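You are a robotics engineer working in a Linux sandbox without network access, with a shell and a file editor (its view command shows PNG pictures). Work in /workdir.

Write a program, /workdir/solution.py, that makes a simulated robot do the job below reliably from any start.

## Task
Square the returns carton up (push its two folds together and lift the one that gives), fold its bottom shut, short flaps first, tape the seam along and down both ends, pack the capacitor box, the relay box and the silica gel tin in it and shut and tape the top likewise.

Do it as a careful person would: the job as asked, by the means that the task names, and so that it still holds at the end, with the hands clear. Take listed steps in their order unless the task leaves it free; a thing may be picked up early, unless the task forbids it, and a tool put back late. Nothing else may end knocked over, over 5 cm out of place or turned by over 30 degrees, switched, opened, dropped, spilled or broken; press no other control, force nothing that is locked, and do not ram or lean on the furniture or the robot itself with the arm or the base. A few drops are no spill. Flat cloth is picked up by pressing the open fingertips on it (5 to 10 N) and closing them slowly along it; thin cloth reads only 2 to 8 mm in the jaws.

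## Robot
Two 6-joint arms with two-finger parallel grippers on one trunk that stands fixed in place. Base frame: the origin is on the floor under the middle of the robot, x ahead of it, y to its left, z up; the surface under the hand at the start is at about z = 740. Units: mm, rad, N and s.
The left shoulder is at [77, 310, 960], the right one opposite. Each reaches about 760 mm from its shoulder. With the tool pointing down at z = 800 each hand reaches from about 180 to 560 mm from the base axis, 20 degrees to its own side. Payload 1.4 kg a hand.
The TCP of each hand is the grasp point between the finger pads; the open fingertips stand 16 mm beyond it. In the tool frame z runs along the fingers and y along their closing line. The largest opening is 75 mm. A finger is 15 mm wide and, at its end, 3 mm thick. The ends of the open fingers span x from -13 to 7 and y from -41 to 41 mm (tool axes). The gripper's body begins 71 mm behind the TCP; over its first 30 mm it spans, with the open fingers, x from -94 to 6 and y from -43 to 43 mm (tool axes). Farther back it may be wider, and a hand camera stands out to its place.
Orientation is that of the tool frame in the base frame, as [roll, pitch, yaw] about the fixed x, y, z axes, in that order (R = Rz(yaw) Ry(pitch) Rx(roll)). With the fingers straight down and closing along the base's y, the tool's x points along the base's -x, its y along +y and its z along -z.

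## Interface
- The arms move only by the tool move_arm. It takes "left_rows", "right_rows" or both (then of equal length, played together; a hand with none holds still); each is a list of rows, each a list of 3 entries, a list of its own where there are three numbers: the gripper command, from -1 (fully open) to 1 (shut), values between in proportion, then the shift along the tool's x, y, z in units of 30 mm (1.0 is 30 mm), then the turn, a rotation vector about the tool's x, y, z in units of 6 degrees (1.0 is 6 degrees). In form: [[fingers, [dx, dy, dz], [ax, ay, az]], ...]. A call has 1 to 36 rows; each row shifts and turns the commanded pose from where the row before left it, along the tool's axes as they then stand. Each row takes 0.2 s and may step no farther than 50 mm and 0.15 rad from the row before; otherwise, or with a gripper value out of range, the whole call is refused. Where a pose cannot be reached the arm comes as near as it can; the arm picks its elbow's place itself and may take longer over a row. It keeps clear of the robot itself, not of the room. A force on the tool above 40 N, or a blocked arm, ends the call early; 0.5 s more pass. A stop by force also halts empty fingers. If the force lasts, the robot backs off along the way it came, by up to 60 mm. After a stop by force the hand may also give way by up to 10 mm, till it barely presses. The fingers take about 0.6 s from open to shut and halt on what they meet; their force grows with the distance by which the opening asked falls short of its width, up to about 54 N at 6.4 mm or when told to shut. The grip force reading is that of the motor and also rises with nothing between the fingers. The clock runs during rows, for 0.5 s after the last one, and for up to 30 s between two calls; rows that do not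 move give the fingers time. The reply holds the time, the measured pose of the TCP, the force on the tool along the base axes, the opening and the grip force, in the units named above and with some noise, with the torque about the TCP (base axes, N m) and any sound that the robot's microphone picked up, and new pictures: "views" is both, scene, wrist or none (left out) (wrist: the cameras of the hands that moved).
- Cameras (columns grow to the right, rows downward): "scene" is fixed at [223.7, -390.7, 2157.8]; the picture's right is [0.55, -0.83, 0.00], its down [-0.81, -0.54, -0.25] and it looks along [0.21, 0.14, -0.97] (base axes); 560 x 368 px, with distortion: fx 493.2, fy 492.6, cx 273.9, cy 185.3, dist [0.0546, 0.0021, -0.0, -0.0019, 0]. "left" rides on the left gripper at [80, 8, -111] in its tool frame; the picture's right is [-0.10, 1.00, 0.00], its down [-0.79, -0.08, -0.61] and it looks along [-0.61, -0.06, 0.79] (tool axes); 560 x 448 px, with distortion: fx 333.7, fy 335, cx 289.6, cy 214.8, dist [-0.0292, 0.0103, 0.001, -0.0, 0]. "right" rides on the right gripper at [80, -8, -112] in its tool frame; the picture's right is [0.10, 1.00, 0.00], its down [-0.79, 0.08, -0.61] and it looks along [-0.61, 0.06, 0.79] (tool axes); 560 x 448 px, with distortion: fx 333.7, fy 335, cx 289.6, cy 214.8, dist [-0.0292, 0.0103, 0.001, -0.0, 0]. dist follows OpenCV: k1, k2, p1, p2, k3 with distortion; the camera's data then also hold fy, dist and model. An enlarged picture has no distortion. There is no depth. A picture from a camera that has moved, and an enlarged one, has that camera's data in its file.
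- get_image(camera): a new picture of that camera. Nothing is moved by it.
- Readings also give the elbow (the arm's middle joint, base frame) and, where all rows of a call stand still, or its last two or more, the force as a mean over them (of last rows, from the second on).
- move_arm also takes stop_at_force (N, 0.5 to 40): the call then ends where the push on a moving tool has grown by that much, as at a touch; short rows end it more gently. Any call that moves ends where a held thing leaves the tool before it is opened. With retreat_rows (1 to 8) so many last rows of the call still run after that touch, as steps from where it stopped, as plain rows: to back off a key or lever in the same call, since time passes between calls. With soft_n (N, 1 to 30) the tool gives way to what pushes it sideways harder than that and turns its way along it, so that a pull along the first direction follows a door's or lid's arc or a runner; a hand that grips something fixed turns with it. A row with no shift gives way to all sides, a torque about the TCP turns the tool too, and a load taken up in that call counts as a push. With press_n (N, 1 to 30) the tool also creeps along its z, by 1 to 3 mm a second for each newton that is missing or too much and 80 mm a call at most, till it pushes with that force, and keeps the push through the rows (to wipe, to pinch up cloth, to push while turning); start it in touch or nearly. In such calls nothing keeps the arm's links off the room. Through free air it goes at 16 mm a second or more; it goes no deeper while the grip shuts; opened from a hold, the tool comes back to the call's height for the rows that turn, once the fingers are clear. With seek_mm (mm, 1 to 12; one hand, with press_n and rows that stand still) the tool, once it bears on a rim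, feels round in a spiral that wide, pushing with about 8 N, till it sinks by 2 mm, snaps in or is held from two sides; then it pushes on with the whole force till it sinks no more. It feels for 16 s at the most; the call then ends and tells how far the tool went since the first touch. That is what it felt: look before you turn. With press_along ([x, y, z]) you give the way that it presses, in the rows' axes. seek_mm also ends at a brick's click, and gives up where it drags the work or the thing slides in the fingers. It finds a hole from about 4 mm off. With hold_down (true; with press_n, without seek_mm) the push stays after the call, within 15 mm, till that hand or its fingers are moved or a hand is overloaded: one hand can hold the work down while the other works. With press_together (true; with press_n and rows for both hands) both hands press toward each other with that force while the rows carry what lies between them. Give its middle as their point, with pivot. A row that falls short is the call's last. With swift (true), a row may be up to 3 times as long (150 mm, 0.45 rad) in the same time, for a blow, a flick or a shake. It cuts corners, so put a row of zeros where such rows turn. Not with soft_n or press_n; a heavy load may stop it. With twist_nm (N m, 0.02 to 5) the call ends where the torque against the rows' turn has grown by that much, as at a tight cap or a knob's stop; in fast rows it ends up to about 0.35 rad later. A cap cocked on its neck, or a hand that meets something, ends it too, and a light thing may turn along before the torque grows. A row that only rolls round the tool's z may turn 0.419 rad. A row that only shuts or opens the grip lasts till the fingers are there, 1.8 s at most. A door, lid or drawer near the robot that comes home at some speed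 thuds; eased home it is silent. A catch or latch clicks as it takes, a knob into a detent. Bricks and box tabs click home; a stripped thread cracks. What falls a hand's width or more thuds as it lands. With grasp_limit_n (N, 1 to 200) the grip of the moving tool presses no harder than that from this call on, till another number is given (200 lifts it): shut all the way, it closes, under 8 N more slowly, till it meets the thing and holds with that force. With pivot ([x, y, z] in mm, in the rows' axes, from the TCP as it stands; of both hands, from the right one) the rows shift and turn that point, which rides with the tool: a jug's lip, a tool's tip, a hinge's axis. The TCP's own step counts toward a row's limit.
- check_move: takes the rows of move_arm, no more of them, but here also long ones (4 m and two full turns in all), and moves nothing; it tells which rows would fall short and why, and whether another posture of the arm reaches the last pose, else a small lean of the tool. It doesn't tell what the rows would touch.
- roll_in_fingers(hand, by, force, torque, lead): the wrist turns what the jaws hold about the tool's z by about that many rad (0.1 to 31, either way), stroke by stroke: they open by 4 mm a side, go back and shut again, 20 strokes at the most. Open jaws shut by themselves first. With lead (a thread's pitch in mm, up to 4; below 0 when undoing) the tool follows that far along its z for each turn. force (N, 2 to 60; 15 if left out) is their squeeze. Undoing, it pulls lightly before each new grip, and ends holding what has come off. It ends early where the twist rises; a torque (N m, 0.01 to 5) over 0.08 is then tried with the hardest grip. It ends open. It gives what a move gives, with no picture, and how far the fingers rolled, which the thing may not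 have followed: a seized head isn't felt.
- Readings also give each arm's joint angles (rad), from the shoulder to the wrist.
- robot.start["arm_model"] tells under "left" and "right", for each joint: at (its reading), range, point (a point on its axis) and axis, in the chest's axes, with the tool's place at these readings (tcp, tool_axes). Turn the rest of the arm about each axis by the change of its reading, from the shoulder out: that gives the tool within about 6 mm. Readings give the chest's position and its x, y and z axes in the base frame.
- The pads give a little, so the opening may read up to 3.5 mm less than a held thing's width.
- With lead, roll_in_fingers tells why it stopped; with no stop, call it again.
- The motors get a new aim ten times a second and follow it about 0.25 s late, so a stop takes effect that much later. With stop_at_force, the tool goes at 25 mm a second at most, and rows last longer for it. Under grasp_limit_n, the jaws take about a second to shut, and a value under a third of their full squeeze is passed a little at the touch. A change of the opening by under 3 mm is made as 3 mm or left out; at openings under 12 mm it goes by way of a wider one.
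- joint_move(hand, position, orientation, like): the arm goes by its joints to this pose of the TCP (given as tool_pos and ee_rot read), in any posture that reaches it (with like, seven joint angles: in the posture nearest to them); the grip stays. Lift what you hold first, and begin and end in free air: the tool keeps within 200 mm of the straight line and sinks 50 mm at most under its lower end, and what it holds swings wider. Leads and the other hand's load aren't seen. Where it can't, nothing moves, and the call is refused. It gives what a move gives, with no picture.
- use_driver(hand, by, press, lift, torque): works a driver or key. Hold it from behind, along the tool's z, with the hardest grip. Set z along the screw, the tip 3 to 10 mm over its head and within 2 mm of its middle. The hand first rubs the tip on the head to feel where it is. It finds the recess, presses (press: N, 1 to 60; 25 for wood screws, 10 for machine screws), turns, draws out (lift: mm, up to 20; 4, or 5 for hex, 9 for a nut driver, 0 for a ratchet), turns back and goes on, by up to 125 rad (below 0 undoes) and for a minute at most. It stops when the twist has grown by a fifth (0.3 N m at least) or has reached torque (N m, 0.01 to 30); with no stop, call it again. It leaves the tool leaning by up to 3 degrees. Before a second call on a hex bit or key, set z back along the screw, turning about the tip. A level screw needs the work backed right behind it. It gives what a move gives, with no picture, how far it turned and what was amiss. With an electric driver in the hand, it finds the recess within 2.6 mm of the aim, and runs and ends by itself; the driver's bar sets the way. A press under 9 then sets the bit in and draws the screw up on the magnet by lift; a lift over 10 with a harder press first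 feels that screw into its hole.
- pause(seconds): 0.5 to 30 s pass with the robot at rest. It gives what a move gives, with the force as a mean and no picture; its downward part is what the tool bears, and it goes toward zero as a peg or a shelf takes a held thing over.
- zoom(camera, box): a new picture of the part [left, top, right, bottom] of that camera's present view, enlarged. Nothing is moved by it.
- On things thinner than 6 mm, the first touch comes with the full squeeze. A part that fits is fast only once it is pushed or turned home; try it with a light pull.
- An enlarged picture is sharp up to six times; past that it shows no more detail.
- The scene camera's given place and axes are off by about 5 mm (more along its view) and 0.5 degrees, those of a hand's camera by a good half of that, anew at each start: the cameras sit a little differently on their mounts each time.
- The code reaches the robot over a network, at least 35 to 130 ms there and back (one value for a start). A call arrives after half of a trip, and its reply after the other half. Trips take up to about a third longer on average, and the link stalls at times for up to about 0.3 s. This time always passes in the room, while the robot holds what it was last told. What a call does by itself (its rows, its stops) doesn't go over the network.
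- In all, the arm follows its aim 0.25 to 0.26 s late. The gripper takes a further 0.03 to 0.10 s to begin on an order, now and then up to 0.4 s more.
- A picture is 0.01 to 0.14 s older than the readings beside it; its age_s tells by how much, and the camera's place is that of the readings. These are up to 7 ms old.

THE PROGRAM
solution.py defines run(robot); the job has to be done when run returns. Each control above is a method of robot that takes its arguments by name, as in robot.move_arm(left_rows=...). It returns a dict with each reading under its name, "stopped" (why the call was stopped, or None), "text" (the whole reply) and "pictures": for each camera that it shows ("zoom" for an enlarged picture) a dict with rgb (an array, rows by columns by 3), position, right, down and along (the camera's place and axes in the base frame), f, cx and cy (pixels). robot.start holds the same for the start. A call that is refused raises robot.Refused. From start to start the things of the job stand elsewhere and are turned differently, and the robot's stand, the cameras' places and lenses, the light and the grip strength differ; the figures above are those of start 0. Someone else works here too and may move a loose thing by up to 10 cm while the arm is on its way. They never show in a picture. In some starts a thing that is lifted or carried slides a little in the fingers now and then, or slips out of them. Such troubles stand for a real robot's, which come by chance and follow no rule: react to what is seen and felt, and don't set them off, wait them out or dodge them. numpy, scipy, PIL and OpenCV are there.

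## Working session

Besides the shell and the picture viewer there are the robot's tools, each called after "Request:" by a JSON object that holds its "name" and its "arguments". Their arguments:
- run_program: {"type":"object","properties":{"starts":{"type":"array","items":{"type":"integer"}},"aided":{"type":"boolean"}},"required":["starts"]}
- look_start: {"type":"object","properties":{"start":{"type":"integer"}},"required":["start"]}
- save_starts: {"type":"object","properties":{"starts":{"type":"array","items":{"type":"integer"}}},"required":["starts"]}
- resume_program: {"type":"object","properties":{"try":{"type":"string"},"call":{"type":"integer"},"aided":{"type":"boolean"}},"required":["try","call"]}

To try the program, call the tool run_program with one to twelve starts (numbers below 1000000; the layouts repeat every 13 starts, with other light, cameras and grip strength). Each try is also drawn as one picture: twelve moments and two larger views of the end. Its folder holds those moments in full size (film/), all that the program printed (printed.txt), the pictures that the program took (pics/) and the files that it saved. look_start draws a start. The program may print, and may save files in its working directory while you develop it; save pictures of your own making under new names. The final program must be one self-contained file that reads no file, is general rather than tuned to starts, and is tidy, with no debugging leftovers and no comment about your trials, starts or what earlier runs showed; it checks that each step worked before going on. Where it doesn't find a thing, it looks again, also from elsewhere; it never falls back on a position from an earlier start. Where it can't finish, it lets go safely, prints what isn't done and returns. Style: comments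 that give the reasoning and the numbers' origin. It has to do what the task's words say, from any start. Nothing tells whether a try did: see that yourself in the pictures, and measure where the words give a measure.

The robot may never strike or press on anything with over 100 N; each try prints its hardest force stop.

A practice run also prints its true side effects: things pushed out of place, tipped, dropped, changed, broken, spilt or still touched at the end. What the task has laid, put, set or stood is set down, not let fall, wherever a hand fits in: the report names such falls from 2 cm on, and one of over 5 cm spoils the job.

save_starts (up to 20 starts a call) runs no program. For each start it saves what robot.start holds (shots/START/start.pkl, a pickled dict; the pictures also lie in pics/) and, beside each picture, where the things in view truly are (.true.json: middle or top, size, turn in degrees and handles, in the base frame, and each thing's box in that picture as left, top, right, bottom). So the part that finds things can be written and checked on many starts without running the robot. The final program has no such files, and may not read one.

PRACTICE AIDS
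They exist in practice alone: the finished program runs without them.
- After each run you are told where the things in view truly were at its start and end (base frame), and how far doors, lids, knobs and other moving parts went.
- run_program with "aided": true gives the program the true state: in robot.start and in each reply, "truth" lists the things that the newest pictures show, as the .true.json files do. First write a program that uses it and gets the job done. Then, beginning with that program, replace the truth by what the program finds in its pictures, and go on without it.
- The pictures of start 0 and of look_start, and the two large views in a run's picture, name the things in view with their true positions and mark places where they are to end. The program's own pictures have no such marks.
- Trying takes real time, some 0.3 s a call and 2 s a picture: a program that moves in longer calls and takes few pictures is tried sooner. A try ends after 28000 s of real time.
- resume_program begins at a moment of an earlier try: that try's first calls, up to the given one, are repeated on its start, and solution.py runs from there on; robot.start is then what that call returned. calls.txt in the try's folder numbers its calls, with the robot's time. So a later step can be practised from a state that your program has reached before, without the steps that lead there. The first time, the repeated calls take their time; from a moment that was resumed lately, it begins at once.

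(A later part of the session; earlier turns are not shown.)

```bash
cd /workdir; cat src/g_folding.py
```

```text
class Folding(Bench):
    """Squares the carton up, folds its flaps and turns it over."""

    def square_up(self):
        if self.carton.skew < 35:
            self.shove(self.opening_spot(), lambda flat: self.opening_room(flat)[0] > 7)
            flat = self.carton
            self.lift_fold(30 if self.trial else 27)
            self.look(flat, skew=8)
        if self.carton.skew < 35:
            self.carton = self.eyes.flat()[0]
            raise Trouble("the carton's fold did not give")

    def opening_room(self, flat):
        """The room for opening the flat carton where it lies, and the left hand's lean and slant."""
        arms, others = self.arms, self.others()
        landings = np.array([flat.at(u, 0, 0) for u in (-235, -215, 215, 235)])
        bare = min(self.gap(landings).min() - 8, self.gap(flat.rim() - 15 * flat.u).min() + 14)
        if bare < 5 or abs(flat.yaw - 5) > 27:
            return min(bare, 0), None
        right = arms.least_room("right", [tip("right", down(flat.yaw, lean, side), flat.at(u, 0, height)) for u, height, lean, side in (
            (230, 10, 10, -10), (140, 20, 10, -10), (110, 140, 24, -15), (-50, 145, 32, -15))], others, 1)
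        ways = list(itertools.product((5, 15, 25, 35), (-33, -42)))
        rooms = np.min([arms.room("left", *stack(tip("left", down(flat.yaw, lean, min(side, slant)), flat.at(u, 0, 8))
                                                for lean, side in ways), others, 1)
                        for u, slant in ((-245, 0), (-200, 0), (-228, -48))], 0)
        best = np.argmax(np.minimum(rooms, 16))
        return min(bare, right, rooms[best]), ways[best]

    def opening_spot(self):
        """A place near the work spot where the flat carton can be opened even if it lies 2 cm off."""
        best = -np.inf, None
        for yaw in (2, 12, -8):
            flats = [[self.carton.but(x=x, y=y, yaw=yaw) for x in np.arange(max(360, self.table.near + 70), 501, 20)]
                     for y in range(-420, -119, 20)]
            rooms = np.float32([[min(self.opening_room(flat)[0], 14) for flat in row] for row in flats])
            scores = (rooms + cv2.erode(rooms, np.ones((3, 3)))).ravel()
            best = max(best, *((score - 0.03 * np.linalg.norm(flat.at(-60, 0, 0)[:2] - FOLD_SPOTS[0, :2]), flat)
                               for score, flat in zip(scores, sum(flats, []))), key=lambda spot: spot[0])
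            if best[0] > 24:
                break
        return best[1]

    def lift_fold(self, hardest):
        """The left fingertip stands against the left fold. The right one pushes the other fold toward
        it and lifts. The walls buckle under some 20 N, and that fold swings up on its 170 mm wall."""
        arms, flat, u = self.arms, self.carton, self.carton.u
        pad = vec(-3, 5, 6)
        folds = {"left": flat.at(-226, 0, 1), "right": flat.at(225, 0, 0)}
        lean, side = self.opening_room(flat)[1]

        def poses(force, inward=0.0, up=10.0, angle=0.0, hold=1):
            # The right finger overhangs a little: it then bears on the upper wall, which buckles soonest.
            R = down(flat.yaw, np.interp(angle, (10, 90), (10, 32)), np.interp(angle, (10, 60), (-10, -15)))
            held = down(flat.yaw, lean, np.interp(angle, (60, 105), (side, -48)))
            push = unit((inward - 410) * u - up * Z)
            return {"left": tip("left", held, folds["left"], 0.85 * force * u - hold * max(3.5, 0.3 * force) * Z),
                    "right": place("right", R, pad, folds["right"] - inward * u + up * Z, force * push)}

        def arc(angle):
            # The toggle's push falls off quickly as the wall rises.
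            force = np.interp(angle, (8, 12, 20, 30, 45, 75), (hardest, 15, 9, 7, 5, 3))
            return poses(force, 170 - 167 * np.cos(angle * DEG), 3 + 169 * np.sin(angle * DEG), angle)

        def apart(out, up):
            return {h: (p - out * SIDE[h] * u + up * Z, R) for h, (p, R) in poses(0, hold=0).items()}

        def span():
            return np.linalg.norm(arms.point("right", pad) - arms.point("left"))

        arms.travel(apart(0, 22), self.boxes(), dict(left=1, right=1))
        if not self.still_there():
            return
        for hand in HANDS:
            folds[hand] = folds[hand] + (arms.land(hand) - TABLE_Z) * Z
        # The slanted left finger would dig into the mat if it slid, so the carton is pushed up to it.
        arms.move(apart(0, 0), poses(3, 20), poses(5, 38), poses(11, 38), step=5, settle=3)
        gave, before = self.both_bear(dict(left=u, right=-u), 7.5), span()
        for hand, point in (("left", FINGERTIP), ("right", pad)):
            folds[hand] = folds[hand] + u * ((arms.point(hand, point) - folds[hand]) @ u)
        # The folds of a carton that has not opened stay as far apart; at 40 degrees they are 23 mm closer.
        gave = (gave and arms.move(poses(13, 0, 22), poses(16, 0, 30), poses(hardest, 0, 32), step=3, settle=2)
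                and arms.move(*[arc(angle) for angle in (*np.arange(10.5, 21, 1.5), *range(22, 41, 3))], step=12)
                and 11 < before - span() < 45)
        if gave or MOCK:
            # A crease that has been held for some 20 s springs back by about 35 degrees, and by more
            # after a shorter time. So the walls are taken that far beyond square.
            arms.move(*[arc(angle) for angle in range(43, 119, 3)], step=12)
            arms.wait(22)
            arms.move(*[arc(angle) for angle in range(113, 72, -4)], step=10)
            arms.move({"left": arms.shifted("left", -20 * u + 25 * Z), "right": arms.shifted("right", 70 * u + 10 * Z)}, step=10)
            self.carton = flat.moved(x=-88 * u[0], y=-88 * u[1]).but(skew=86)
        else:
            arms.move(poses(0, 0, 20, hold=0), apart(22, 40), step=10)

    def take_flaps(self, grips):
        """Pinches flaps of the working end ({hand: arguments of Carton.pinch})."""
        arms = self.arms
        arms.travel({h: self.carton.pinch(*grip, back=52) for h, grip in grips.items()},
                    self.boxes(), dict.fromkeys(grips, -0.5))
        self.expect(self.still_there(), "the carton has been moved")
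        self.expect(arms.move({h: self.carton.pinch(*grip) for h, grip in grips.items()}, step=12), "a finger met a flap's edge")
        arms.fingers(dict.fromkeys(grips, 1), 4, grasp_limit_n=45)
        self.mind_flaps(grips)

    def mind_flaps(self, hands):
        self.expect(all(1 < self.arms.width(hand) < 8 for hand in hands), "a flap is not in the jaws")

    def leave_flaps(self, hands):
        arms = self.arms
        self.mind_flaps(hands)
        arms.fingers(dict.fromkeys(hands, 0.2))
        arms.move({h: arms.shifted(h, -58 * arms.command[h][1][:, 2]) for h in hands}, step=15)

    def twist(self, farthest):
        """Takes the open sleeve by both short flaps and draws them past each other, to bend its creases
        beyond square. On the way it is carried to the work spot, just clear of the table."""
        arms, now = self.arms, self.carton
        square = self.free_spot(now.but(skew=90))
        twisted = self.free_spot(now.but(skew=farthest)).moved(yaw=0.3 * (90 - farthest))
        there, back = now.way_to(twisted, 6), twisted.way_to(square, 5)
        stages = [(now, 52), *((c, 0) for c in there + back), (square, 52)]
        grips = {}
        # A flap may be bent outward by up to 24 degrees, which eases the wrist, and it still springs back.
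        for hand, side in (("left", LEFT), ("right", RIGHT)):
            options = list(itertools.product([side], (0, -25, 25, 45), range(-60, 46, 15), (1, -1), (0, -12, -24)))
            rooms = np.min([arms.room(hand, *stack(c.pinch(*grip, back=out) for grip in options),
                                      self.others() + c.boxes(side), 0) for c, out in stages], 0)
            grips[hand] = options[np.argmax(np.minimum(rooms, 12) - np.abs(options) @ vec(0, 0.03, 0.03, 0, 0.2))]
            print("   grip", grips[hand], rooms.max())

        def poses(carton, up=5.0):
            return {h: (p + up * Z, R) for h in HANDS for p, R in [carton.pinch(*grips[h])]}

        self.take_flaps(grips)
        arms.move(*map(poses, there), step=12, swing=0.07)
        arms.wait(15)
        arms.move(*map(poses, back), poses(square, 0), step=12, swing=0.07)
        self.carton = square
        self.leave_flaps(HANDS)
        self.look(now, skew=8)

    def true_up(self):
        """The creases spring back by some 35 degrees. A sleeve that is left askew by over 15 degrees
        collapses when its flaps are pushed."""
        if abs(self.carton.skew - 90) > 7:
            self.twist(90 + np.sign(90 - self.carton.skew) * (35 + 6 * self.trial))
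        self.expect(abs(self.carton.skew - 90) < 7 + 2 * self.trial, "the carton does not stay square")

    def stand_up(self):
        lying = self.carton
        if lying.pitch < 45:
            self.tip_over()
            self.look(lying, skew=8)
        self.expect(self.carton.pitch > 45, "the carton did not stand up")

    def fold_short_flaps(self):
        """A fingertip on each short flap pushes it in beyond square, so that it stays nearly shut.
        Pushing off the middle, toward the sharp corners, squares a skewed carton on the way."""
        self.bring(FOLD_SPOTS)
        arms, carton = self.arms, self.carton
        # Over the goods there is room for 115 degrees: the flap's edge then comes down to 64 mm.
        farthest = 115 if carton.under == SHUT else 125
        aside = np.clip(0.7 * (90 - carton.skew), -19, 19)

        @functools.cache
        def state(angle):
            return carton.but(skew=np.interp(angle, (0, 25), (carton.skew, 90))).bent(LEFT, angle).bent(RIGHT, angle)

        def pose(hand, stance, angle, off=3.0):
            heading, tilt, slant = stance
            hinge, half, out, normal = state(angle).flap(LEFT if hand == "left" else RIGHT)
            R = turn(carton.v, -SIDE[hand] * slant * DEG) @ turn(carton.u, tilt * DEG) @ down(carton.yaw - heading * SIDE[hand])
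            return tip(hand, R, hinge + 66 * out - off * normal + aside * unit(half))

        def stance(hand, headings, slants, stages):
            other_half = box(carton.at(200 * SIDE[hand], 0, 300), (400, 600, 600), carton.frame)
            return vec(*arms.easiest(hand, itertools.product(headings, (10, 20, 0, 30), slants),
                                     lambda stance: [pose(hand, stance, *stage) for stage in stages],
                                     self.others() + state(farthest).boxes() + [other_half], 1, 12))

        # Squeezed from end to end, the sleeve shears unless the fingertips hold on the flaps, as only
        # their flat sides do. From 55 degrees on the flaps brace it, and the hands turn to fit in it.
        first = {h: stance(h, (0, 15), (30, 40, 20), ((0, 45), (0,), (30,), (55,))) for h in HANDS}
        last = {h: stance(h, (60, 75, 90, 45, 105, 30), (20, 10, 30, 40), ((65, 30), (90,), (farthest,))) for h in HANDS}

        def poses(angle, off=3.0, turned=1.0):
            return {h: pose(h, first[h] + turned * (last[h] - first[h]), angle, off) for h in HANDS}

        print("   grip", first, last, [round(arms.least_room(h, [poses(a, 3, np.interp(a, (55, 95), (0, 1)))[h] for a in range(0, farthest + 1, 5)], self.others() + state(farthest).boxes(), 1)) for h in HANDS])
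        arms.travel(poses(0, 45, 0), self.boxes(), dict(left=1, right=1))
        self.expect(self.still_there(), "the carton has been moved")
        way = [poses(angle, turned=np.interp(angle, (55, 95), (0, 1))) for angle in np.linspace(0, farthest, 14)]
        self.expect(arms.move(*way, step=7), "a short flap is blocked")
        arms.wait(20)
        arms.move(*[poses(angle) for angle in np.linspace(farthest, 65, 5)], poses(65, 30), step=12)
        self.carton = state(75)
        view = self.look(skew=5)
        self.expect(is_folded(view, self.carton, LEFT) and is_folded(view, self.carton, RIGHT), "a short flap stands open")

    def fold_long_flap(self, side):
        """The left hand takes a long flap by its left corner and bends it in. For the first one,
        the right hand holds the short flaps down with the back of its fingers meanwhile."""
        if self.carton.flaps[side]:
            return
        self.bring(FOLD_SPOTS)
        arms, carton, s = self.arms, self.carton, 1 if side == FAR else -1
        grip = (103 * s, -74 * s, -s)

        def bend(angles, lower=4.0):
            poses = [carton.bent(side, angle).pinch(side, *grip) for angle in angles]
            # The last few degrees may be more than the wrist can do.
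            arms.move(*[{"left": (p - lower * Z, R)} for i, (p, R) in enumerate(poses)
                        if i < 2 or inverse("left", p - lower * Z, R)[1] > 0.005], step=12)

        def back_of_fingers(heading, height):
            # Leaning by 39 degrees, the fingers' sloping backs lie level across both flaps.
            R = down(carton.yaw + heading, 39, 0, 180)
            return place("right", R, vec(-53, 0, -25), carton.at(0, -38, carton.top() - 6 + height))

        self.take_flaps({"left": (side, *grip)})
        if side == FAR:
            swept = [b for angle in (0, 16, 32, 48) for b in carton.bent(FAR, angle).boxes()[6:7]]
            heading = arms.easiest("right", range(92, 50, -6), lambda o: [back_of_fingers(o, up) for up in (48, -12)],
                                   self.others() + swept, 1, 15)
            arms.travel({"right": back_of_fingers(heading, 48)}, self.boxes(), {"right": 1})
            arms.move({"right": back_of_fingers(heading, -12)}, step=7)
            bend(range(8, 49, 8))
            arms.move({"right": back_of_fingers(heading, 45)}, step=10)
            arms.travel({"right": (carton.at(170, -20, carton.top() + 50), down(carton.yaw + 30, 25))},
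                        self.others() + carton.bent(side, 48).boxes())
            bend((56, 64, *range(71, 87, 3)))
        else:
            bend((*range(8, 81, 8), 86))
        arms.wait(12)
        bend((75, 65, 55, 50), 0)
        self.leave_flaps(["left"])
        self.carton = carton.bent(side, 47).bent(LEFT, 88).bent(RIGHT, 88)
        self.look(skew=3)

    def tip_over(self):
        """Lifts the carton between two fingertips, which press its end walls toward the open end.
        Its weight swings that end toward the robot and up. Upside down, it is taken off the middle
        of those walls, so as to fall the right way; it then hangs some 30 degrees short of upright.
        It is set on its lowest edge and rolled down flat."""
        arms, before = self.arms, self.carton
        after = self.free_spot(before.but(pitch=90))
        aside = 18 if before.pitch < 0 else 4
        start, end = (c.middle + c.axes @ vec(aside / np.tan(c.skew * DEG), aside, 34) for c in (before, after))
        end, edge = end - 6 * Z, after.at(0, -89, -6)
        rolling = [edge + turn(after.u, back * DEG) @ (end - edge) for back in np.linspace(14 + 1.8 * aside, 0, 5)]
        clear = 12 + np.linalg.norm((before.outline() - start) @ np.c_[before.v, Z], axis=-1).max()
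        first, last = (vec(x, y, TABLE_Z + clear) for x, y, _ in (start, rolling[0]))
        way = [*((first + t * (last - first), t) for t in np.linspace(0, 1, 5)), *((where, 1) for where in rolling)]
        stages = [(start, 0, 24), (start, 0, 0), *((where, t, 0) for where, t in way[::2]), (end, 1, 0), (end, 1, 28)]

        def frame(t):
            return turn(Z, t * (after.yaw - before.yaw) * DEG) @ before.frame

        def pose(hand, stance, where, t, out, force=0.0):
            heading, slant, by, at_last = stance
            R = frame(t) @ turn(X, (at_last + (1 - t) * by) * DEG) @ turn(Y, -SIDE[hand] * slant * DEG) @ down(90 + heading)
            inward = SIDE[hand] * frame(t)[:, 0]
            return tip(hand, R, where - (124 + out) * inward, force * inward if force else None)

        def room(hand, options, where, t, out):
            boxes = self.others() + (before.boxes() if where is start else [box(where, (248, 400, 400), frame(t))])
            return arms.room(hand, *pose(hand, options.T, where, t, out), boxes, 1)

        # The flat side of a finger holds best on the board, and the more the wrists turn along, the less the tips have to slip.
        options = vec(*itertools.product(range(0, 360, 20), (26, 38, 50), (0, 30, 60, 90), range(-30, 46, 15)))
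        headings, slants, turns, _ = options.T
        worth = 0.05 * (np.minimum(turns, 60 - before.pitch) - np.abs(wrap(headings, 180))) - 0.02 * slants
        stances = {h: options[np.argmax(np.min([room(h, options, *stage) for stage in stages], 0).clip(max=12) + worth)] for h in HANDS}
        print("   grip", stances, [min(room(h, stances[h][None], *stage)[0] for stage in stages).round() for h in HANDS])

        def poses(*stage):
            return {h: pose(h, stances[h], *stage) for h in HANDS}

        arms.travel(poses(*stages[0]), self.boxes(), dict(left=1, right=1))
        self.expect(self.still_there(), "the carton has been moved")
        arms.move(poses(start, 0, 4), poses(start, 0, 0, 8), step=6, settle=3)
        self.expect(self.both_bear(dict(left=before.u, right=-before.u), 7), "the fingertips missed the carton")
        arms.move(*[poses(*stage, 0, 8) for stage in way[:5]], step=10, swing=0.07, settle=3)
        arms.move(*[poses(*stage, 0, 8) for stage in way[5:]], step=8, settle=2)
        arms.move(poses(end, 1, 10), poses(*stages[-1]), step=5)
        self.carton = after

    def turn_over(self):
        if self.carton.flaps == SHUT:
            self.carton = self.carton.but(pitch=-90, flaps=OPEN, under=SHUT)
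        for _ in range(4):
            pitch = pitch_of(self.look(), self.carton)
            if pitch != self.carton.pitch:
                self.carton = self.carton.but(pitch=pitch)
                self.look()
            if pitch == 90:
                return
            self.bring(FOLD_SPOTS)
            self.tip_over()
        raise Trouble("the carton did not turn over")
```

```bash
cd /workdir; cat src/h_taping.py src/i_packing.py
```

```text
class Taping(Bench):
    """Handles the tape gun."""

    def take_gun(self, grasp):
        arms = self.arms
        arms.travel({"right": self.gun.pose(grasp, 70)}, self.boxes(), {"right": -0.6})
        view = self.eyes.from_hand("right")
        gun, misfit = fit_outline(view, red_mask(view), self.gun, dict(x=4, y=4, yaw=2))
        self.expect(misfit < 0.45 and np.linalg.norm(gun.centre - self.gun.centre) < 45, "the tape gun is not where it was")
        self.gun = gun
        if arms.move({"right": gun.pose(grasp, 50)}, {"right": gun.pose(grasp)}, step=15):
            arms.fingers({"right": 1}, 4, grasp_limit_n=200)
            self.held["right"], arms.load["right"] = (gun, grasp), grasp.balls()
            arms.move({"right": gun.pose(grasp, 28)}, step=8)
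        self.mind_gun()

    def mind_gun(self):
        self.expect(17 < self.arms.width("right") < 27, "the tape gun is not in the hand")  # its handle is 21 mm thick

    def put_gun(self, gun, grasp):
        arms = self.arms
        arms.move({"right": gun.pose(grasp, -3)}, step=5)
        arms.fingers({"right": -0.6})
        del self.held["right"]
        arms.load["right"], self.gun = NOTHING, gun
        arms.move({"right": gun.pose(grasp, 70)})

    def carry_gun(self, goal):
        """Moves the gun to a goal unless it is there, lying on its side and just clear of the table."""
        arms = self.arms
        if np.linalg.norm(goal.centre - self.gun.centre) < 25 and abs(wrap(goal.yaw - self.gun.yaw)) < 10:
            return
        grasps = [Grasp(tilt, -1, side) for side in (0, 10, 20) for tilt in (20, 32, 45)]
        grasp = arms.easiest("right", grasps, lambda grasp: [gun.pose(grasp, up) for gun in (self.gun, goal) for up in (0, 70)],
                             self.table.tall + self.carton.boxes(), -0.6, 15)
        self.take_gun(grasp)
        gun = self.gun
        self.gun_home = self.gun_home or gun
        way = [gun.moved(t * (goal.x - gun.x), t * (goal.y - gun.y), t * wrap(goal.yaw - gun.yaw)) for t in np.linspace(0, 1, 6)]
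        arms.move(*[{"right": gun.pose(grasp, 28)} for gun in way], step=15)
        self.mind_gun()
        self.put_gun(goal, grasp)

    def return_gun(self):
        home = self.gun_home
        self.carry_gun(home)
        self.find_gun()
        print("      home", home.centre, home.yaw, self.gun.centre, self.gun.yaw)
        self.expect(np.linalg.norm(home.centre - self.gun.centre) < 32 and abs(wrap(home.yaw - self.gun.yaw)) < 15,
                    "the tape gun is not back in its place")

    def tape(self):
        """The left hand presses the long flaps shut, astride the seam, while the right one tapes."""
        arms = self.arms
        self.bring(TAPE_SPOTS)
        self.carry_gun(GUN_READY)
        carton = self.carton

        def astride(lean):
            return [tip("left", down(carton.yaw - 90, lean), carton.at(-35, 0, carton.top() + height), -force * Z)
                    for height, force in ((85, 0), (45, 0), (20, 6), (2, 25))]

        above, *pressing = astride(arms.easiest("left", (44, 50, 56, 62), astride, [], -1, 5))
        arms.travel({"left": above}, self.boxes(), {"left": -1})
        self.expect(self.still_there(), "the carton has been moved")
        arms.move(*[{"left": pose} for pose in pressing], step=6, settle=2)
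        self.expect(MOCK or abs(arms.point("left")[2] - TABLE_Z - carton.top()) < 20, "the flaps do not go flat")
        self.take_gun(TAPING)
        # A strip that has gone astray is covered by the next, laid a little to one side.
        self.roll_tape(carton.but(flaps=SHUT), (0, 6, -6)[self.trial % 3], 0.5 * self.trial)
        self.carton = carton.but(flaps=SHUT)
        seam = seam_taped(self.look(), self.carton).mean()
        tails = [self.eyes.tail(hand, self.carton, self.boxes()) for hand in HANDS]
        print("      taped", seam, tails)
        # A full tail is 60 mm long. Those of the top run into those of the bottom.
        if not MOCK and (seam < 0.95 or min(tails) < (90 if carton.under == SHUT else 50)):
            self.carton = self.carton.but(flaps=carton.flaps)
            raise Trouble("the tape does not cover the seam and both ends")

    def roll_tape(self, carton, aside, harder):
        """Draws the roller up the right end, along the seam and down the left end. Places are those
        of the roller's axis, from the middle of the carton's top: it has a radius of 12 mm."""
        arms = self.arms
        roller, top = TAPING.in_tool(Gun.ROLLER), carton.at(0, 0, carton.top())
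        weights = (TAPING.in_tool(vec(15, -8, 0)), 4), (vec(-44, 0, -70), 4)  # the gun and the hand
        error = vec(0, 0, 0)  # where the roller is read to be, less where it is on the carton
        trim = vec(0, 0, 0)  # what the command needs beyond that

        def pose(u, height, swing, force=0 * X):
            R = carton.frame @ turn(Y, -swing * DEG) @ np.c_[-Z, X, -Y] @ TAPING.axes
            return place("right", R, roller, top + carton.frame @ (vec(u, 0, height) + error + trim), carton.frame @ force, weights)

        def read():
            return (arms.point("right", roller) - top) @ carton.frame

        def go(*stations, step=8):
            """Gives by how much the roller falls short of the last station."""
            arms.move(*[{"right": pose(*station)} for station in stations], step=step, settle=2)
            self.mind_gun()
            u, height = stations[-1][:2]
            short = vec(u, 0, height) + error - read()
            print("      ", np.round(stations[-1][:3]), "short", short.round(), "F", (arms.force("right") @ carton.frame + 4.5 * Z).round(), "trim", trim.round(), "err", error.round(), arms.sounds.count("rip"))
            return short

        def roll(normal, newtons, *stations, pull=1.2):
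            """Along one face. The soft wrist trails and strays, which is made up for as it goes."""
            for station in stations:
                short = go((*station, -newtons * normal + pull * np.cross(normal, Y)))
                self.expect(MOCK or abs(short @ normal) < 28 and np.abs(short).max() < 40, "the roller has lost its way on the carton")
                trim[:] = np.clip(trim + vec(0.5, 0.8, 0.5) * (short - normal * (normal @ short)), -25, 25)
                error[:] -= 0.7 * normal * (normal @ short) * (not MOCK)

        def beside(lean):
            return [tip("left", down(carton.yaw - 90, lean, -30), carton.at(-75, 66, carton.top() + height), -force * Z)
                    for height, force in ((55, 0), (10, 5), (0, 17))]

        pressing = beside(arms.easiest("left", (38, 45, 52, 59), beside, [], 1, 5))
        arms.travel({"right": pose(172, -62, -8)}, self.others() + carton.boxes())
        short = go((172, -64, -8))
        error[1] = aside - short[1] - self.eyes.off_seam(carton, arms.point("right", roller))
        trim += short + error
        free = trim.copy()
        go((146, -64, -8))
        # The tape sticks from some 4 N on, and is then heard to rip off the roll.
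        # Much more than that would push the carton from under the left hand.
        for newtons in vec(4.7, 5.7, 6.7) + harder:
            roll(X, newtons, (136, -64, -8), (136, -62, -8), pull=0)
            arms.sounds = []
            roll(X, newtons, (136, -50, -8), (136, -38, -8), (136, -26, -8))
            if "rip" in arms.sounds or MOCK:
                break
        roll(X, newtons, (136, -14, -8), (136, -3, -8))
        trim[::2] = free[::2]
        go((134, 8, -6, -3 * X), (126, 20, -3, -1.5 * X), (110, 22, 0, -1.2 * X))
        roll(Z, 3, (110, 12, 2))
        roll(Z, 5, (110, 12, 2), *[(u, 12, 8) for u in (90, 68, 46, 25)])
        roll(Z, 5, (25, 12, 8), pull=-0.5)
        # The tape now holds the flaps, and the left hand can leave the seam. Should the carton
        # shift meanwhile, the roller goes with it.
        before = read()
        arms.move({"left": arms.shifted("left", 70 * Z)}, step=10)
        arms.fingers({"left": 1})
        arms.move(*[{"left": pose} for pose in pressing], step=10, settle=2)
        error[:2] += (read() - before)[:2]
        roll(Z, 5, *[(u, 12, np.interp(u, (-112, 0), (52, 12))) for u in (0, -25, -50, -72, -94, -112)])
        # The roller drops off the far edge when its axis is 4 to 14 mm beyond, which tells where that edge is.
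        for u in range(-126, -190, -9):
            edge = read()[0]
            if go((u, 12, 52, -5 * Z - 1.2 * X))[2] > 9:
                break
        error[0], trim[::2] = edge + 129, free[::2]
        go((-150, -6, 52, -1.2 * Z), (-142, -8, 52, -1.2 * Z))
        roll(-X, 4.2 + harder, (-136, -8, 52), *[(-136, height, 52) for height in (-10, -22, -34, -46, -58, -66)])
        # Drawn away by some 10 cm, the tape snaps.
        trim[:] = free
        go((-170, -58, 45), (-215, -25, 32), (-205, 50, 22), step=12)
        arms.move({"left": pressing[0]}, step=10)
        self.eyes.make_way(carton.outline(), self.others() + carton.boxes(), ["left"])
        go((-120, 75, 22), (40, 70, 12), (190, 45, 12), step=25)
        arms.travel({"right": self.gun.pose(TAPING, 28)}, self.others() + carton.boxes())
        self.mind_gun()
        self.put_gun(self.gun, TAPING)


class Packing(Bench):
    """Packs the goods. The right hand reaches into the carton; the left one passes it what lies too far."""
    # Places (u, v) on the carton's floor that the hand can reach between the upright flaps.
    SLOTS = {"capacitor box": (-42, -29), "relay box": (-42, 40), "silica gel tin": (58, -12)}
    LEANS = (0, 10, 20, 30, 40)

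    def hold_rooms(self, hand, goods, holds, boxes):
        """The room for each hold (columns) on each of some goods (rows), on it and above it."""
        p, R = stack(good.pose(hold) for good in goods for hold in holds)
        rooms = [self.arms.room(hand, p + by, R, boxes, -1) for by in (0 * Z, 50 * Z, R @ vec(20, 0, -75))]
        return np.min(rooms, 0).reshape(len(goods), len(holds))

    def best_hold(self, hand, good, lean, boxes):
        """The best hold with this lean, and its worth: the room, less a share for being askew.
        Jaws that are up to 24 degrees off a box's sides still pull it straight as they shut."""
        headings = range(0, 360, 15) if good.round else [way + off for way in (0, 180) for off in (0, -12, 12, -24, 24)]
        holds = list(itertools.product(headings, [lean], (0, -10, 10, -20, 20)))
        askew = [0.35 * abs(side) + 0.3 * abs(wrap(heading, 180)) * (not good.round) for heading, _, side in holds]
        worth = np.minimum(self.hold_rooms(hand, [good], holds, boxes)[0], 15) - askew
        return worth.max(), holds[worth.argmax()]

    def slot(self, name):
        """The places that a good passes on its way down into the carton, where it ends in its slot."""
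        carton, (u, v), height = self.carton, self.SLOTS[name], Good.SIZES[name][2]
        return [Good(name, carton.at(u, share * v, 8 + height + up), carton.yaw + 90)
                for up, share in ((215, 0), (170, 0), (125, 0), (80, 0), (60, 1), (0, 1))]

    def find_good(self, name):
        """Looks for a good with the scene camera, and where that fails, with the left hand's."""
        self.goods[name] = None
        self.eyes.make_way(grid(np.arange(260, 740, 40), np.arange(-80, 400, 40)), self.boxes())
        self.goods[name] = self.spot_good(self.eyes.view(), name)
        for x, y in ((480, 120), (630, 120), (630, 280), (480, 280), (330, 200), (340, 40), (560, -10)):
            if self.goods[name]:
                return
            spot = vec(x, y, TABLE_Z + 6 + Good.SIZES[name][2])
            good, score = match_rim(self.eyes.peer("left", spot, Z, self.boxes(), 210), Good(name, spot, 0), 110, 1.5)
            self.goods[name] = good if score > 0.55 else None
        self.expect(self.goods[name], "the %s is not to be found" % name)

    def take_good(self, hand, name, hold):
        arms, guess = self.arms, self.goods[name]
        p, R = guess.pose(hold)
        arms.travel({hand: (p + R @ vec(20, 0, -75), R)}, self.boxes(), {hand: -1})
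        seen, score = match_rim(self.eyes.from_hand(hand), guess, 45, 1.0, 5)
        x, y, _ = seen.top - guess.top
        good = self.goods[name] = guess.moved(x, y, 0 if guess.round else wrap(seen.yaw - guess.yaw, 180))
        self.expect(score > 0.22 and np.hypot(x, y) < 35 and abs(good.yaw - guess.yaw) < 15, "the %s is not where it was" % name)
        arms.move({hand: good.pose(hold, 38)}, step=12)
        # The lower fingertip feels for what the good stands on; both then shut some 12 mm above that.
        tilt = 41 * abs(np.sin(hold[2] * DEG))
        height = arms.land(hand, 75) - tilt - (good.top[2] - good.size[2])
        self.expect(MOCK or height < 24, "a finger came down on the %s" % name)
        arms.move({hand: arms.shifted(hand, (5 + max(12 - tilt, 0)) * Z)}, step=5)
        arms.fingers({hand: 1}, 7, grasp_limit_n=12)  # no harder than is good for a light box
        self.held[hand], arms.load[hand] = (good, hold), good.balls(hold)
        arms.move({hand: arms.shifted(hand, 55 * Z)}, step=8)
        self.mind_good(hand)

    def mind_good(self, hand):
        good = self.held[hand][0]
        self.expect(MOCK or abs(self.arms.width(hand) + 1 - good.size[1]) < 5, "the %s is not in the hand" % good.name)

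    def put_good(self, hand, good, hold, away):
        """Lowers a good until it stands, and lets go. `away` is where the hand goes from there."""
        arms = self.arms
        self.mind_good(hand)
        arms.move({hand: good.pose(hold, 25)}, step=10)
        arms.land(hand, 55)
        self.expect(MOCK or arms.pose(hand)[0][2] - good.pose(hold)[0][2] < 22, "the %s came down on something" % good.name)
        self.mind_good(hand)
        arms.fingers({hand: 1 - (good.size[1] + 10) / 37.5})
        del self.held[hand]
        arms.load[hand] = NOTHING
        arms.move({hand: arms.shifted(hand, 30 * Z)}, *[{hand: pose} for pose in away], step=15)

    def pass_on(self, name, lean, boxes):
        """The left hand sets a good where the right one can take it with this lean."""
        good = self.goods[name]
        places = [Good(name, vec(x, y, TABLE_Z + 4 + good.size[2]), yaw) for x in range(300, 481, 30) for y in range(-40, 141, 30)
                  for yaw in ([0] if good.round else range(0, 180, 30)) if x > self.table.near + 35]
        gaps = np.array([box_gaps((place.top + place.rim()[0] - 20 * Z, 0), boxes).min() for place in places])
        places = [place for place, gap in zip(places, gaps) if gap > 30]
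        self.expect(places, "there is no place to pass the %s on" % name)
        headings = range(0, 360, 45 if good.round else 180)
        taking = self.hold_rooms("right", places, [(heading, lean, 0) for heading in headings], boxes).max(1)
        # On the bare mat a good stands straighter than on the edge of the board.
        bare = np.array([self.table.gap(place.top + place.rim()[0]).min() > 0 for place in places])
        plans = []
        for own in (*self.LEANS, -15):
            worth, hold = self.best_hold("left", good, own, boxes)
            # A good that comes down tilted by 12 degrees turns flat in the jaws.
            holds = [(heading, own - tilt, 0) for tilt in (0, 12) for heading in headings]
            putting = self.hold_rooms("left", places, holds, boxes).clip(max=18) - [0.4 * (own - lean) for _, lean, _ in holds]
            scores = np.minimum(np.minimum(putting.max(1), taking), 18) + 4 * bare
            best = scores.argmax()
            plans.append((min(worth + 6, scores[best]) + 0.2 * worth - 0.03 * abs(own), hold, places[best], holds[putting[best].argmax()]))
        worth, hold, place, put = max(plans, key=lambda plan: plan[0])
        print("   grip", round(worth), hold, place.top, place.yaw, put)
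        self.take_good("left", name, hold)
        self.arms.travel({"left": place.pose(put, 55)}, self.boxes(), step=25)
        self.put_good("left", place, put, [place.pose(put, 70)])
        self.goods[name] = place

    def pack(self, name):
        arms = self.arms
        self.look()
        self.bring(FOLD_SPOTS)
        if self.trial or not self.goods[name]:
            self.find_good(name)
        way = self.slot(name)
        holds = list(itertools.product((0, 180), range(10, 36, 5), (0, -6, 6, -12, 12)))
        rooms = arms.room("right", *stack(good.pose(hold) for good in way for hold in holds), self.carton.well(), -0.6).reshape(len(way), -1)
        # Brushing a flap from the inside does no harm, but coming down on its edge does.
        worth = np.minimum(rooms[:4].min(0), 20) + np.minimum(rooms[4:].min(0), 6) - np.abs(holds) @ vec(0, 0.05, 0.3)
        hold = holds[worth.argmax()]
        print("   grip", hold, rooms[:, worth.argmax()])
        good, self.goods[name] = self.goods[name], None
        boxes, self.goods[name] = self.boxes(), good
        if self.best_hold("right", good, hold[1], boxes)[0] < 8:
            self.pass_on(name, hold[1], boxes)
        taking = self.best_hold("right", self.goods[name], hold[1], boxes)[1]
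        self.eyes.make_way(np.vstack([self.goods[name].top + 120 * CIRCLE, self.carton.rim()]), self.boxes(), ["left"])
        self.take_good("right", name, taking)
        arms.travel({"right": way[0].pose(hold)}, self.boxes(), step=25)
        self.mind_good("right")
        self.expect(self.still_there(), "the carton has been moved")
        self.expect(arms.move(*[{"right": good.pose(hold)} for good in way[1:4]], step=10, stop_at_force=12) or MOCK, "the hand met a flap's edge")
        arms.move({"right": way[4].pose(hold)}, step=6)
        self.put_good("right", way[5], hold, [good.pose(hold) for good in way[4::-1]])
        del self.goods[name]
```

```bash
cd /workdir; sed -n '/def stand_up/,/def fold_short/p' /tmp/src_071/g_folding.py; cat dev/har.py; cat dev/ck.py; cat dev/mocks.sh; cat dev/sum.py
```

```text
    def stand_up(self):
        """Lifts the near end by its upper flap. The far lower edge slides in until the carton's
        weight is over it; from there on the carton turns about that edge."""
        arms, lying = self.arms, self.carton
        if lying.pitch > 45:
            return
        upright = self.free_spot(lying.but(pitch=90, yaw=FOLD_YAW, skew=max(lying.skew, 70)), 25)
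        edge = lying.but(pitch=45).outline()[..., 2].argmin()
        start, end = (c.outline().reshape(-1, 3)[edge] for c in (lying, upright))
        way = []
        for pitch in (0, 12, 24, 36, 48, 58, 68, 78, 87):
            t = min(pitch / 58, 1)
            c = lying.but(pitch=pitch, yaw=lying.yaw + t * (FOLD_YAW - lying.yaw), skew=lying.skew + t * (upright.skew - lying.skew))
            x, y, _ = start + t * (end - start) - c.outline().reshape(-1, 3)[edge]
            # The flap bends a little on the way, which spares the wrist a third of the turn.
            way.append(c.moved(x=x, y=y).bent(FAR, np.interp(pitch, (0, 12, 75, 87), (-15, -5, 7, 19))))

        stages = [(c, 0) for c in way[::2]] + [(way[0], 52), (way[-1], 52)]
        grips = list(itertools.product(range(-60, 91, 30), range(-60, 61, 15), (1, -1)))
        rooms = np.array([np.min([arms.room(hand, *stack(c.pinch(FAR, *grip, back=back) for grip in grips),
                                            self.others() + c.boxes(FAR), 0) for c, back in stages], 0) for hand in HANDS])
        # Held in the middle and straight on, the carton is least inclined to twist.
        hand, grip = np.unravel_index(np.argmax(np.minimum(rooms, 22) - np.abs(grips) @ vec(0.1, 0.12, 0)), rooms.shape)
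        print("   grip", HANDS[hand], grips[grip], rooms[hand, grip], upright.middle)
        hand, grip = HANDS[hand], grips[grip]
        self.eyes.make_way(np.array([c.outline() for c in way]), self.boxes(), [OTHER[hand]])
        self.take_flaps({hand: (FAR, *grip, -15)})
        # Carried a little high, the lower edge slides without catching on the mat.
        poses = [c.pinch(FAR, *grip) for c in (*way[1:], way[-1])]
        arms.move(*[{hand: (p + up * Z, R)} for (p, R), up in zip(poses, (3, 8, 12, 12, 12, 12, 10, 6, 0))], step=15)
        self.carton = upright
        self.leave_flaps([hand])
        self.look(lying, skew=8)
        self.expect(self.carton.pitch > 45, "the carton did not stand up")

    def fold_short_flaps(self):
# development harness for the real program: logging, pictures, truth comparison, checkpoints
from dbg import *
import dbg,time,traceback
from lay import layout
class Counter:
    def __init__(s,robot,n=0):s.robot,s.n,s.start=robot,n,robot.start;s.Refused=getattr(robot,'Refused',RuntimeError)
    def __getattr__(s,k):
        f=getattr(s.robot,k)
        def g(**a):s.n+=1;return f(**a)
        return g
WATCH=set();J=[None];NP=[0];VERB=[1]
def pic(view,name,things=(),marks=()):
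    im=view.rgb[:,:,::-1].copy()
    if view.hidden.any():
        m=view.hidden.astype(np.uint8);im[cv2.dilate(m,np.ones((3,3)))>m]=(255,255,0)
    for th in things:
        m=view.drawn(th.outline() if hasattr(th,'outline') else [th.top+th.rim()[0]]);im[cv2.dilate(m,np.ones((3,3)))>m]=(255,0,0)
    for p in marks:cv2.circle(im,np.int32(view.pixels(p)).tolist(),3,(0,0,255),-1)
    NP[0]+=1;f=f'v{NP[0]:03d}_{name}';cv2.imwrite(f+'.jpg',im);pickle.dump(view,open(f+'.pkl','wb'));return f
def desc(c):
    if isinstance(c,Carton):return f'C({c.x:.0f},{c.y:.0f},y{c.yaw:.0f},p{c.pitch:.0f},s{c.skew:.0f})'
    if isinstance(c,Gun):return f'G({c.x:.0f},{c.y:.0f},y{c.yaw:.0f})'
    if isinstance(c,Good):return f'{c.name[:3]}({np.round(c.top).astype(int)},y{c.yaw:.0f})'
    return str(c)
def tstate(tag=''):
    a=J[0].arms
    if MOCK:return
    t=truth(a);o=[]
    for n,x in sorted(t.items()):
        if 'now' in x:
            if abs(x['now'])>=4 and n!='back wall' and not(n=='right wall' and 'left wall' in t):o.append(''.join(w[0] for w in n.replace('back','k').split()).upper()+f"={x['now']:.0f}")
        elif n=='carton':
            o.append(f"{np.array(x['centre']).astype(int)} y{x['yaw']+90:.0f} t{x['tilt']}")
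            th=t['left wall']['now'] if 'left wall' in t else t['right wall']['now'] if 'right wall' in t else 180-t['back wall']['now'] if 'back wall' in t else 90
            u=turn(Z,x['yaw']*DEG)@X;v=np.cross(Z,u);c=vec(*x['centre'])
            if x['tilt']<20:o.append(f"mid={np.round(c+85*np.cos(th*DEG)*u)[:2]}")
            else:
                e=85*np.cos(th*DEG)*u+87*np.sin(th*DEG)*v;e2=85*np.cos(th*DEG)*u-87*np.sin(th*DEG)*v;m=J[0].carton.middle
                o.append(f"mid={np.round(min(c+e,c+e2,key=lambda p:np.linalg.norm((p-m)[:2])))[:2]}")
        elif n in Good.SIZES and (J[0].carton.under==SHUT or tag=='end'):o.append(f"{n[:3]}{np.array(x['centre']).astype(int)}y{x['yaw']:.0f}t{x['tilt']}")
        elif 'tape' in n and 'gun' not in n:o.append(str(x))
        elif 'gun' in n and isinstance(J[0].held.get('right',[0])[0],Gun):o.append(f"gun{np.round((vec(*x['centre'])-J[0].carton.at(0,0,J[0].carton.top()))@J[0].carton.frame)} y{x['yaw']:.0f} t{x['tilt']}")
    if t:print('   T',tag,*o)
    return t
_fit=fit_outline;LAST=[None]
def fit2(view,mask,guess,steps):
    r=_fit(view,mask,guess,steps)
    if LAST[0] is not view:print('   fit',pic(view,'fit',[r[0]]),desc(r[0]),f'{r[1]:.3f}')
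    LAST[0]=view;return r
dbg.fit_outline=fit2
_rim=match_rim
def rim2(view,guess,reach,*a,**k):
    r=_rim(view,guess,reach,*a,**k)
    if reach<200:print('   rim',pic(view,'rim',[r[0]]),desc(r[0]),f'{r[1]:.2f}')
    return r
dbg.match_rim=rim2
def traced(cls,name,after=None):
    f=getattr(cls,name)
    def g(s,*a,**k):
        r=f(s,*a,**k)
        if after:after(s,r,a)
        return r
    setattr(cls,name,g)
if MOCK:
    Eyes.carton=lambda s,g,o,**k:(g[0].but(skew=float(os.environ.get('SK',86))) if g[0].skew==86 else g[0],0.,None);dbg.is_folded=lambda *a:True;dbg.pitch_of=lambda v,c:c.pitch;dbg.seam_taped=lambda *a:np.ones(3);dbg.tape_along=lambda *a:[1];_r2=rim2;dbg.match_rim=lambda v,g,reach,*a:(g,1.) if reach==45 else _r2(v,g,reach,*a);traced(Bench,'survey',lambda s,r,a:setattr(Table,'update',lambda *a:None));Bench.still_there=lambda s:True;Eyes.off_seam=lambda *a:0;Job.mind_gun=lambda s:0;Job.mind_flaps=lambda *s:0;Bench.find_gun=lambda s:setattr(s,'gun',s.gun or Gun(496,-468,-12));_f2=fit2;dbg.fit_outline=lambda v,m,g,st:(g,0.) if isinstance(g,Gun) else _f2(v,m,g,st)
traced(Bench,'look',lambda s,r,a:(print(f'  look t={s.arms.reading["clock"]:.0f}',desc(s.carton)),tstate()))
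traced(Bench,'plan_shove',lambda s,r,a:print('  shove',desc(a[0]),'->',desc(r[1][-1]),[(g[0].round(),g[2][:,2].round(1)) for g in r[0].values()]))
traced(Eyes,'line_up',lambda s,r,a:print('  lineup',r))
dbg.DEBUG=lambda v,*m:pic(v,'tip',marks=m)
dbg.PINCH=PINCH=[30]
def SNAP(j,cam='scene',things=(),marks=(),r=260):
    if MOCK:return
    v=j.eyes.around(j.carton.at(0,0,180),r) if cam=='scene' else j.eyes.from_hand(cam)
    v.hidden[:]=False;print('   snap',pic(v,cam,things,marks));return v
dbg.SNAP=SNAP
def _mv(s,r,a):
    if sys._getframe(2).f_code.co_name=="go":return tstate() if "go" in WATCH else None
    if VERB[0]:one(s,f'  {sys._getframe(2).f_code.co_name}:{sys._getframe(2).f_lineno}'+('' if r in(True,None) else ' STOP'),list(a[0]) if isinstance(a[0],dict) else HANDS)
    if VERB[0]>1 or sys._getframe(2).f_code.co_name in WATCH:tstate()
traced(Arms,'land',lambda s,r,a:print('   land',a[0],round(r)))
for n in('move','fingers'):traced(Arms,n,_mv)
def find_ck(st):
    best=None
    for f in glob.glob('/workdir/runs/*/ck_*.idx'):
        v=np.loadtxt(f);d=abs(v[0]-st['clock'])*.3+np.abs(v[1:]-np.r_[st['left_tool_pos'],st['right_tool_pos']]).max()
        if best is None or d<best[0]:best=d,f
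    print('ck',best);return best[1][:-3]+'pkl'
def go(robot,verb=1,first=None,last=None,extra=()):
    """runs the job's steps with checkpoints; resumes at the checkpoint named in dev/resume.txt"""
    quiet();VERB[0]=verb;r=Counter(robot);k0=0
    if robot.start['clock']>1 or MOCK and os.environ.get('CK'):
        f=os.environ.get('CK') or find_ck(robot.start)
        job,r.n,k0,NP[0]=pickle.load(open(f,'rb'));job.arms.robot=r;print('resumed',f,robot.start['clock'],job.arms.reading['clock'])
        for k,v in dict(held={},trial=0,gun_home=None).items():job.__dict__.setdefault(k,v)
        job.arms.__dict__.setdefault('unsure',set());job.table.__dict__.setdefault('near',MAP[job.table.edge,0,0])
        if MOCK:robot.r=dict(job.arms.reading);Table.update=lambda *a:None
        k0=dict(fold=3,flaps=4,tape=7,flip=8).get(k0,k0)
    else:job=Job(r)
    J[0]=job;t0=time.time()
    for i,(name,f) in enumerate(job.steps()):
        if i<(k0 if first is None else first):continue
        if i:
            job.arms.robot=None;rd=job.arms.reading;job.arms.reading={k:v for k,v in rd.items() if k not in('pictures','truth')}
            pickle.dump((job,r.n,i,NP[0]),open(f'ck_{i}.pkl','wb'));job.arms.robot=r
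            np.savetxt(f'ck_{i}.idx',np.r_[rd['clock'],rd['left_tool_pos'],rd['right_tool_pos']])
        if last is not None and i>last:break
        print(f'== {i} {name} call={r.n} t={job.arms.reading["clock"]:.0f} real={time.time()-t0:.0f} cpu={time.process_time():.0f}')
        try:ok=job.attempt(name,f)
        except Exception as e:
            print('FAILED',name,repr(e));traceback.print_exc(file=sys.stdout,limit=-3);ok=False
        if not ok:print('GAVE UP',name);tstate();job.attempt('stand back',job.stand_back);break
    else:job.stand_back();print('DONE')
    print('END t=%.0f'%job.arms.reading['clock']);tstate('end')
# ck.py RUN START STEP: prepares a resume and prints the call number
import sys,glob,pickle
sys.path.insert(0,'/workdir/dev')
from dbg import *
f=f'/workdir/runs/{int(sys.argv[1]):03d}_start{sys.argv[2]}/ck_{sys.argv[3]}.pkl';x=pickle.load(open(f,'rb'))
open('/workdir/dev/resume.txt','w').write(f);print('call',x[1],'clock',x[0].arms.reading['clock'],[l for l in open(f.split('ck_')[0]+'calls.txt') if l.startswith(f'{x[1]} ')])
#!/bin/bash
# mocks.sh RUN STEP starts... : dry runs from checkpoints
export OMP_NUM_THREADS=1; r=$1; k=$2; shift 2
for s in "$@"; do ( M=$s CK=/workdir/runs/${r}_start$s/ck_$k.pkl python3 /workdir/dev/mock.py 6 > /tmp/mock_$s.log 2>&1 ) & done; wait
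for s in "$@"; do echo "--- $s"; grep -E "${G:-Trying|GAVE|FAILED|DONE}" /tmp/mock$s/out.txt | uniq | cut -c1-200 | sed 's/np.float64//g'; grep -E "${W:-reach|Error}" /tmp/mock_$s.log | head -8 | cut -c1-130; done
# sum.py RUN: one short block per start
import sys,glob,re
for d in sorted(glob.glob(f'/workdir/runs/{int(sys.argv[1]):03d}_start*'),key=lambda d:int(d.split('start')[1])):
    n=int(d.split('start')[1])
    try:L=open(d+'/out.txt',errors='replace').read().split('\n')
    except OSError:L=open(d+'/printed.txt',errors='replace').read().split('\n')
    step='';o=[]
    for l in L:
        if l.startswith('== '):step=l.split()[1];last=l
        if l.startswith('Trying'):o.append(step+':'+l.split(': ',1)[1][:60])
        if l.startswith(('FAILED','GAVE','DONE','END','Not done','The carton')):o.append(l[:90])
        if 'taped' in l[:12]:o.append(l.strip().replace('np.float64','')[:30])
    m=[]
    for x in o:
        if m and m[-1][0]==x:m[-1][1]+=1
        else:m.append([x,1])
    print(f'{n} L{n%13}:',' | '.join(x+(f' x{k}' if k>1 else '') for x,k in m))
```

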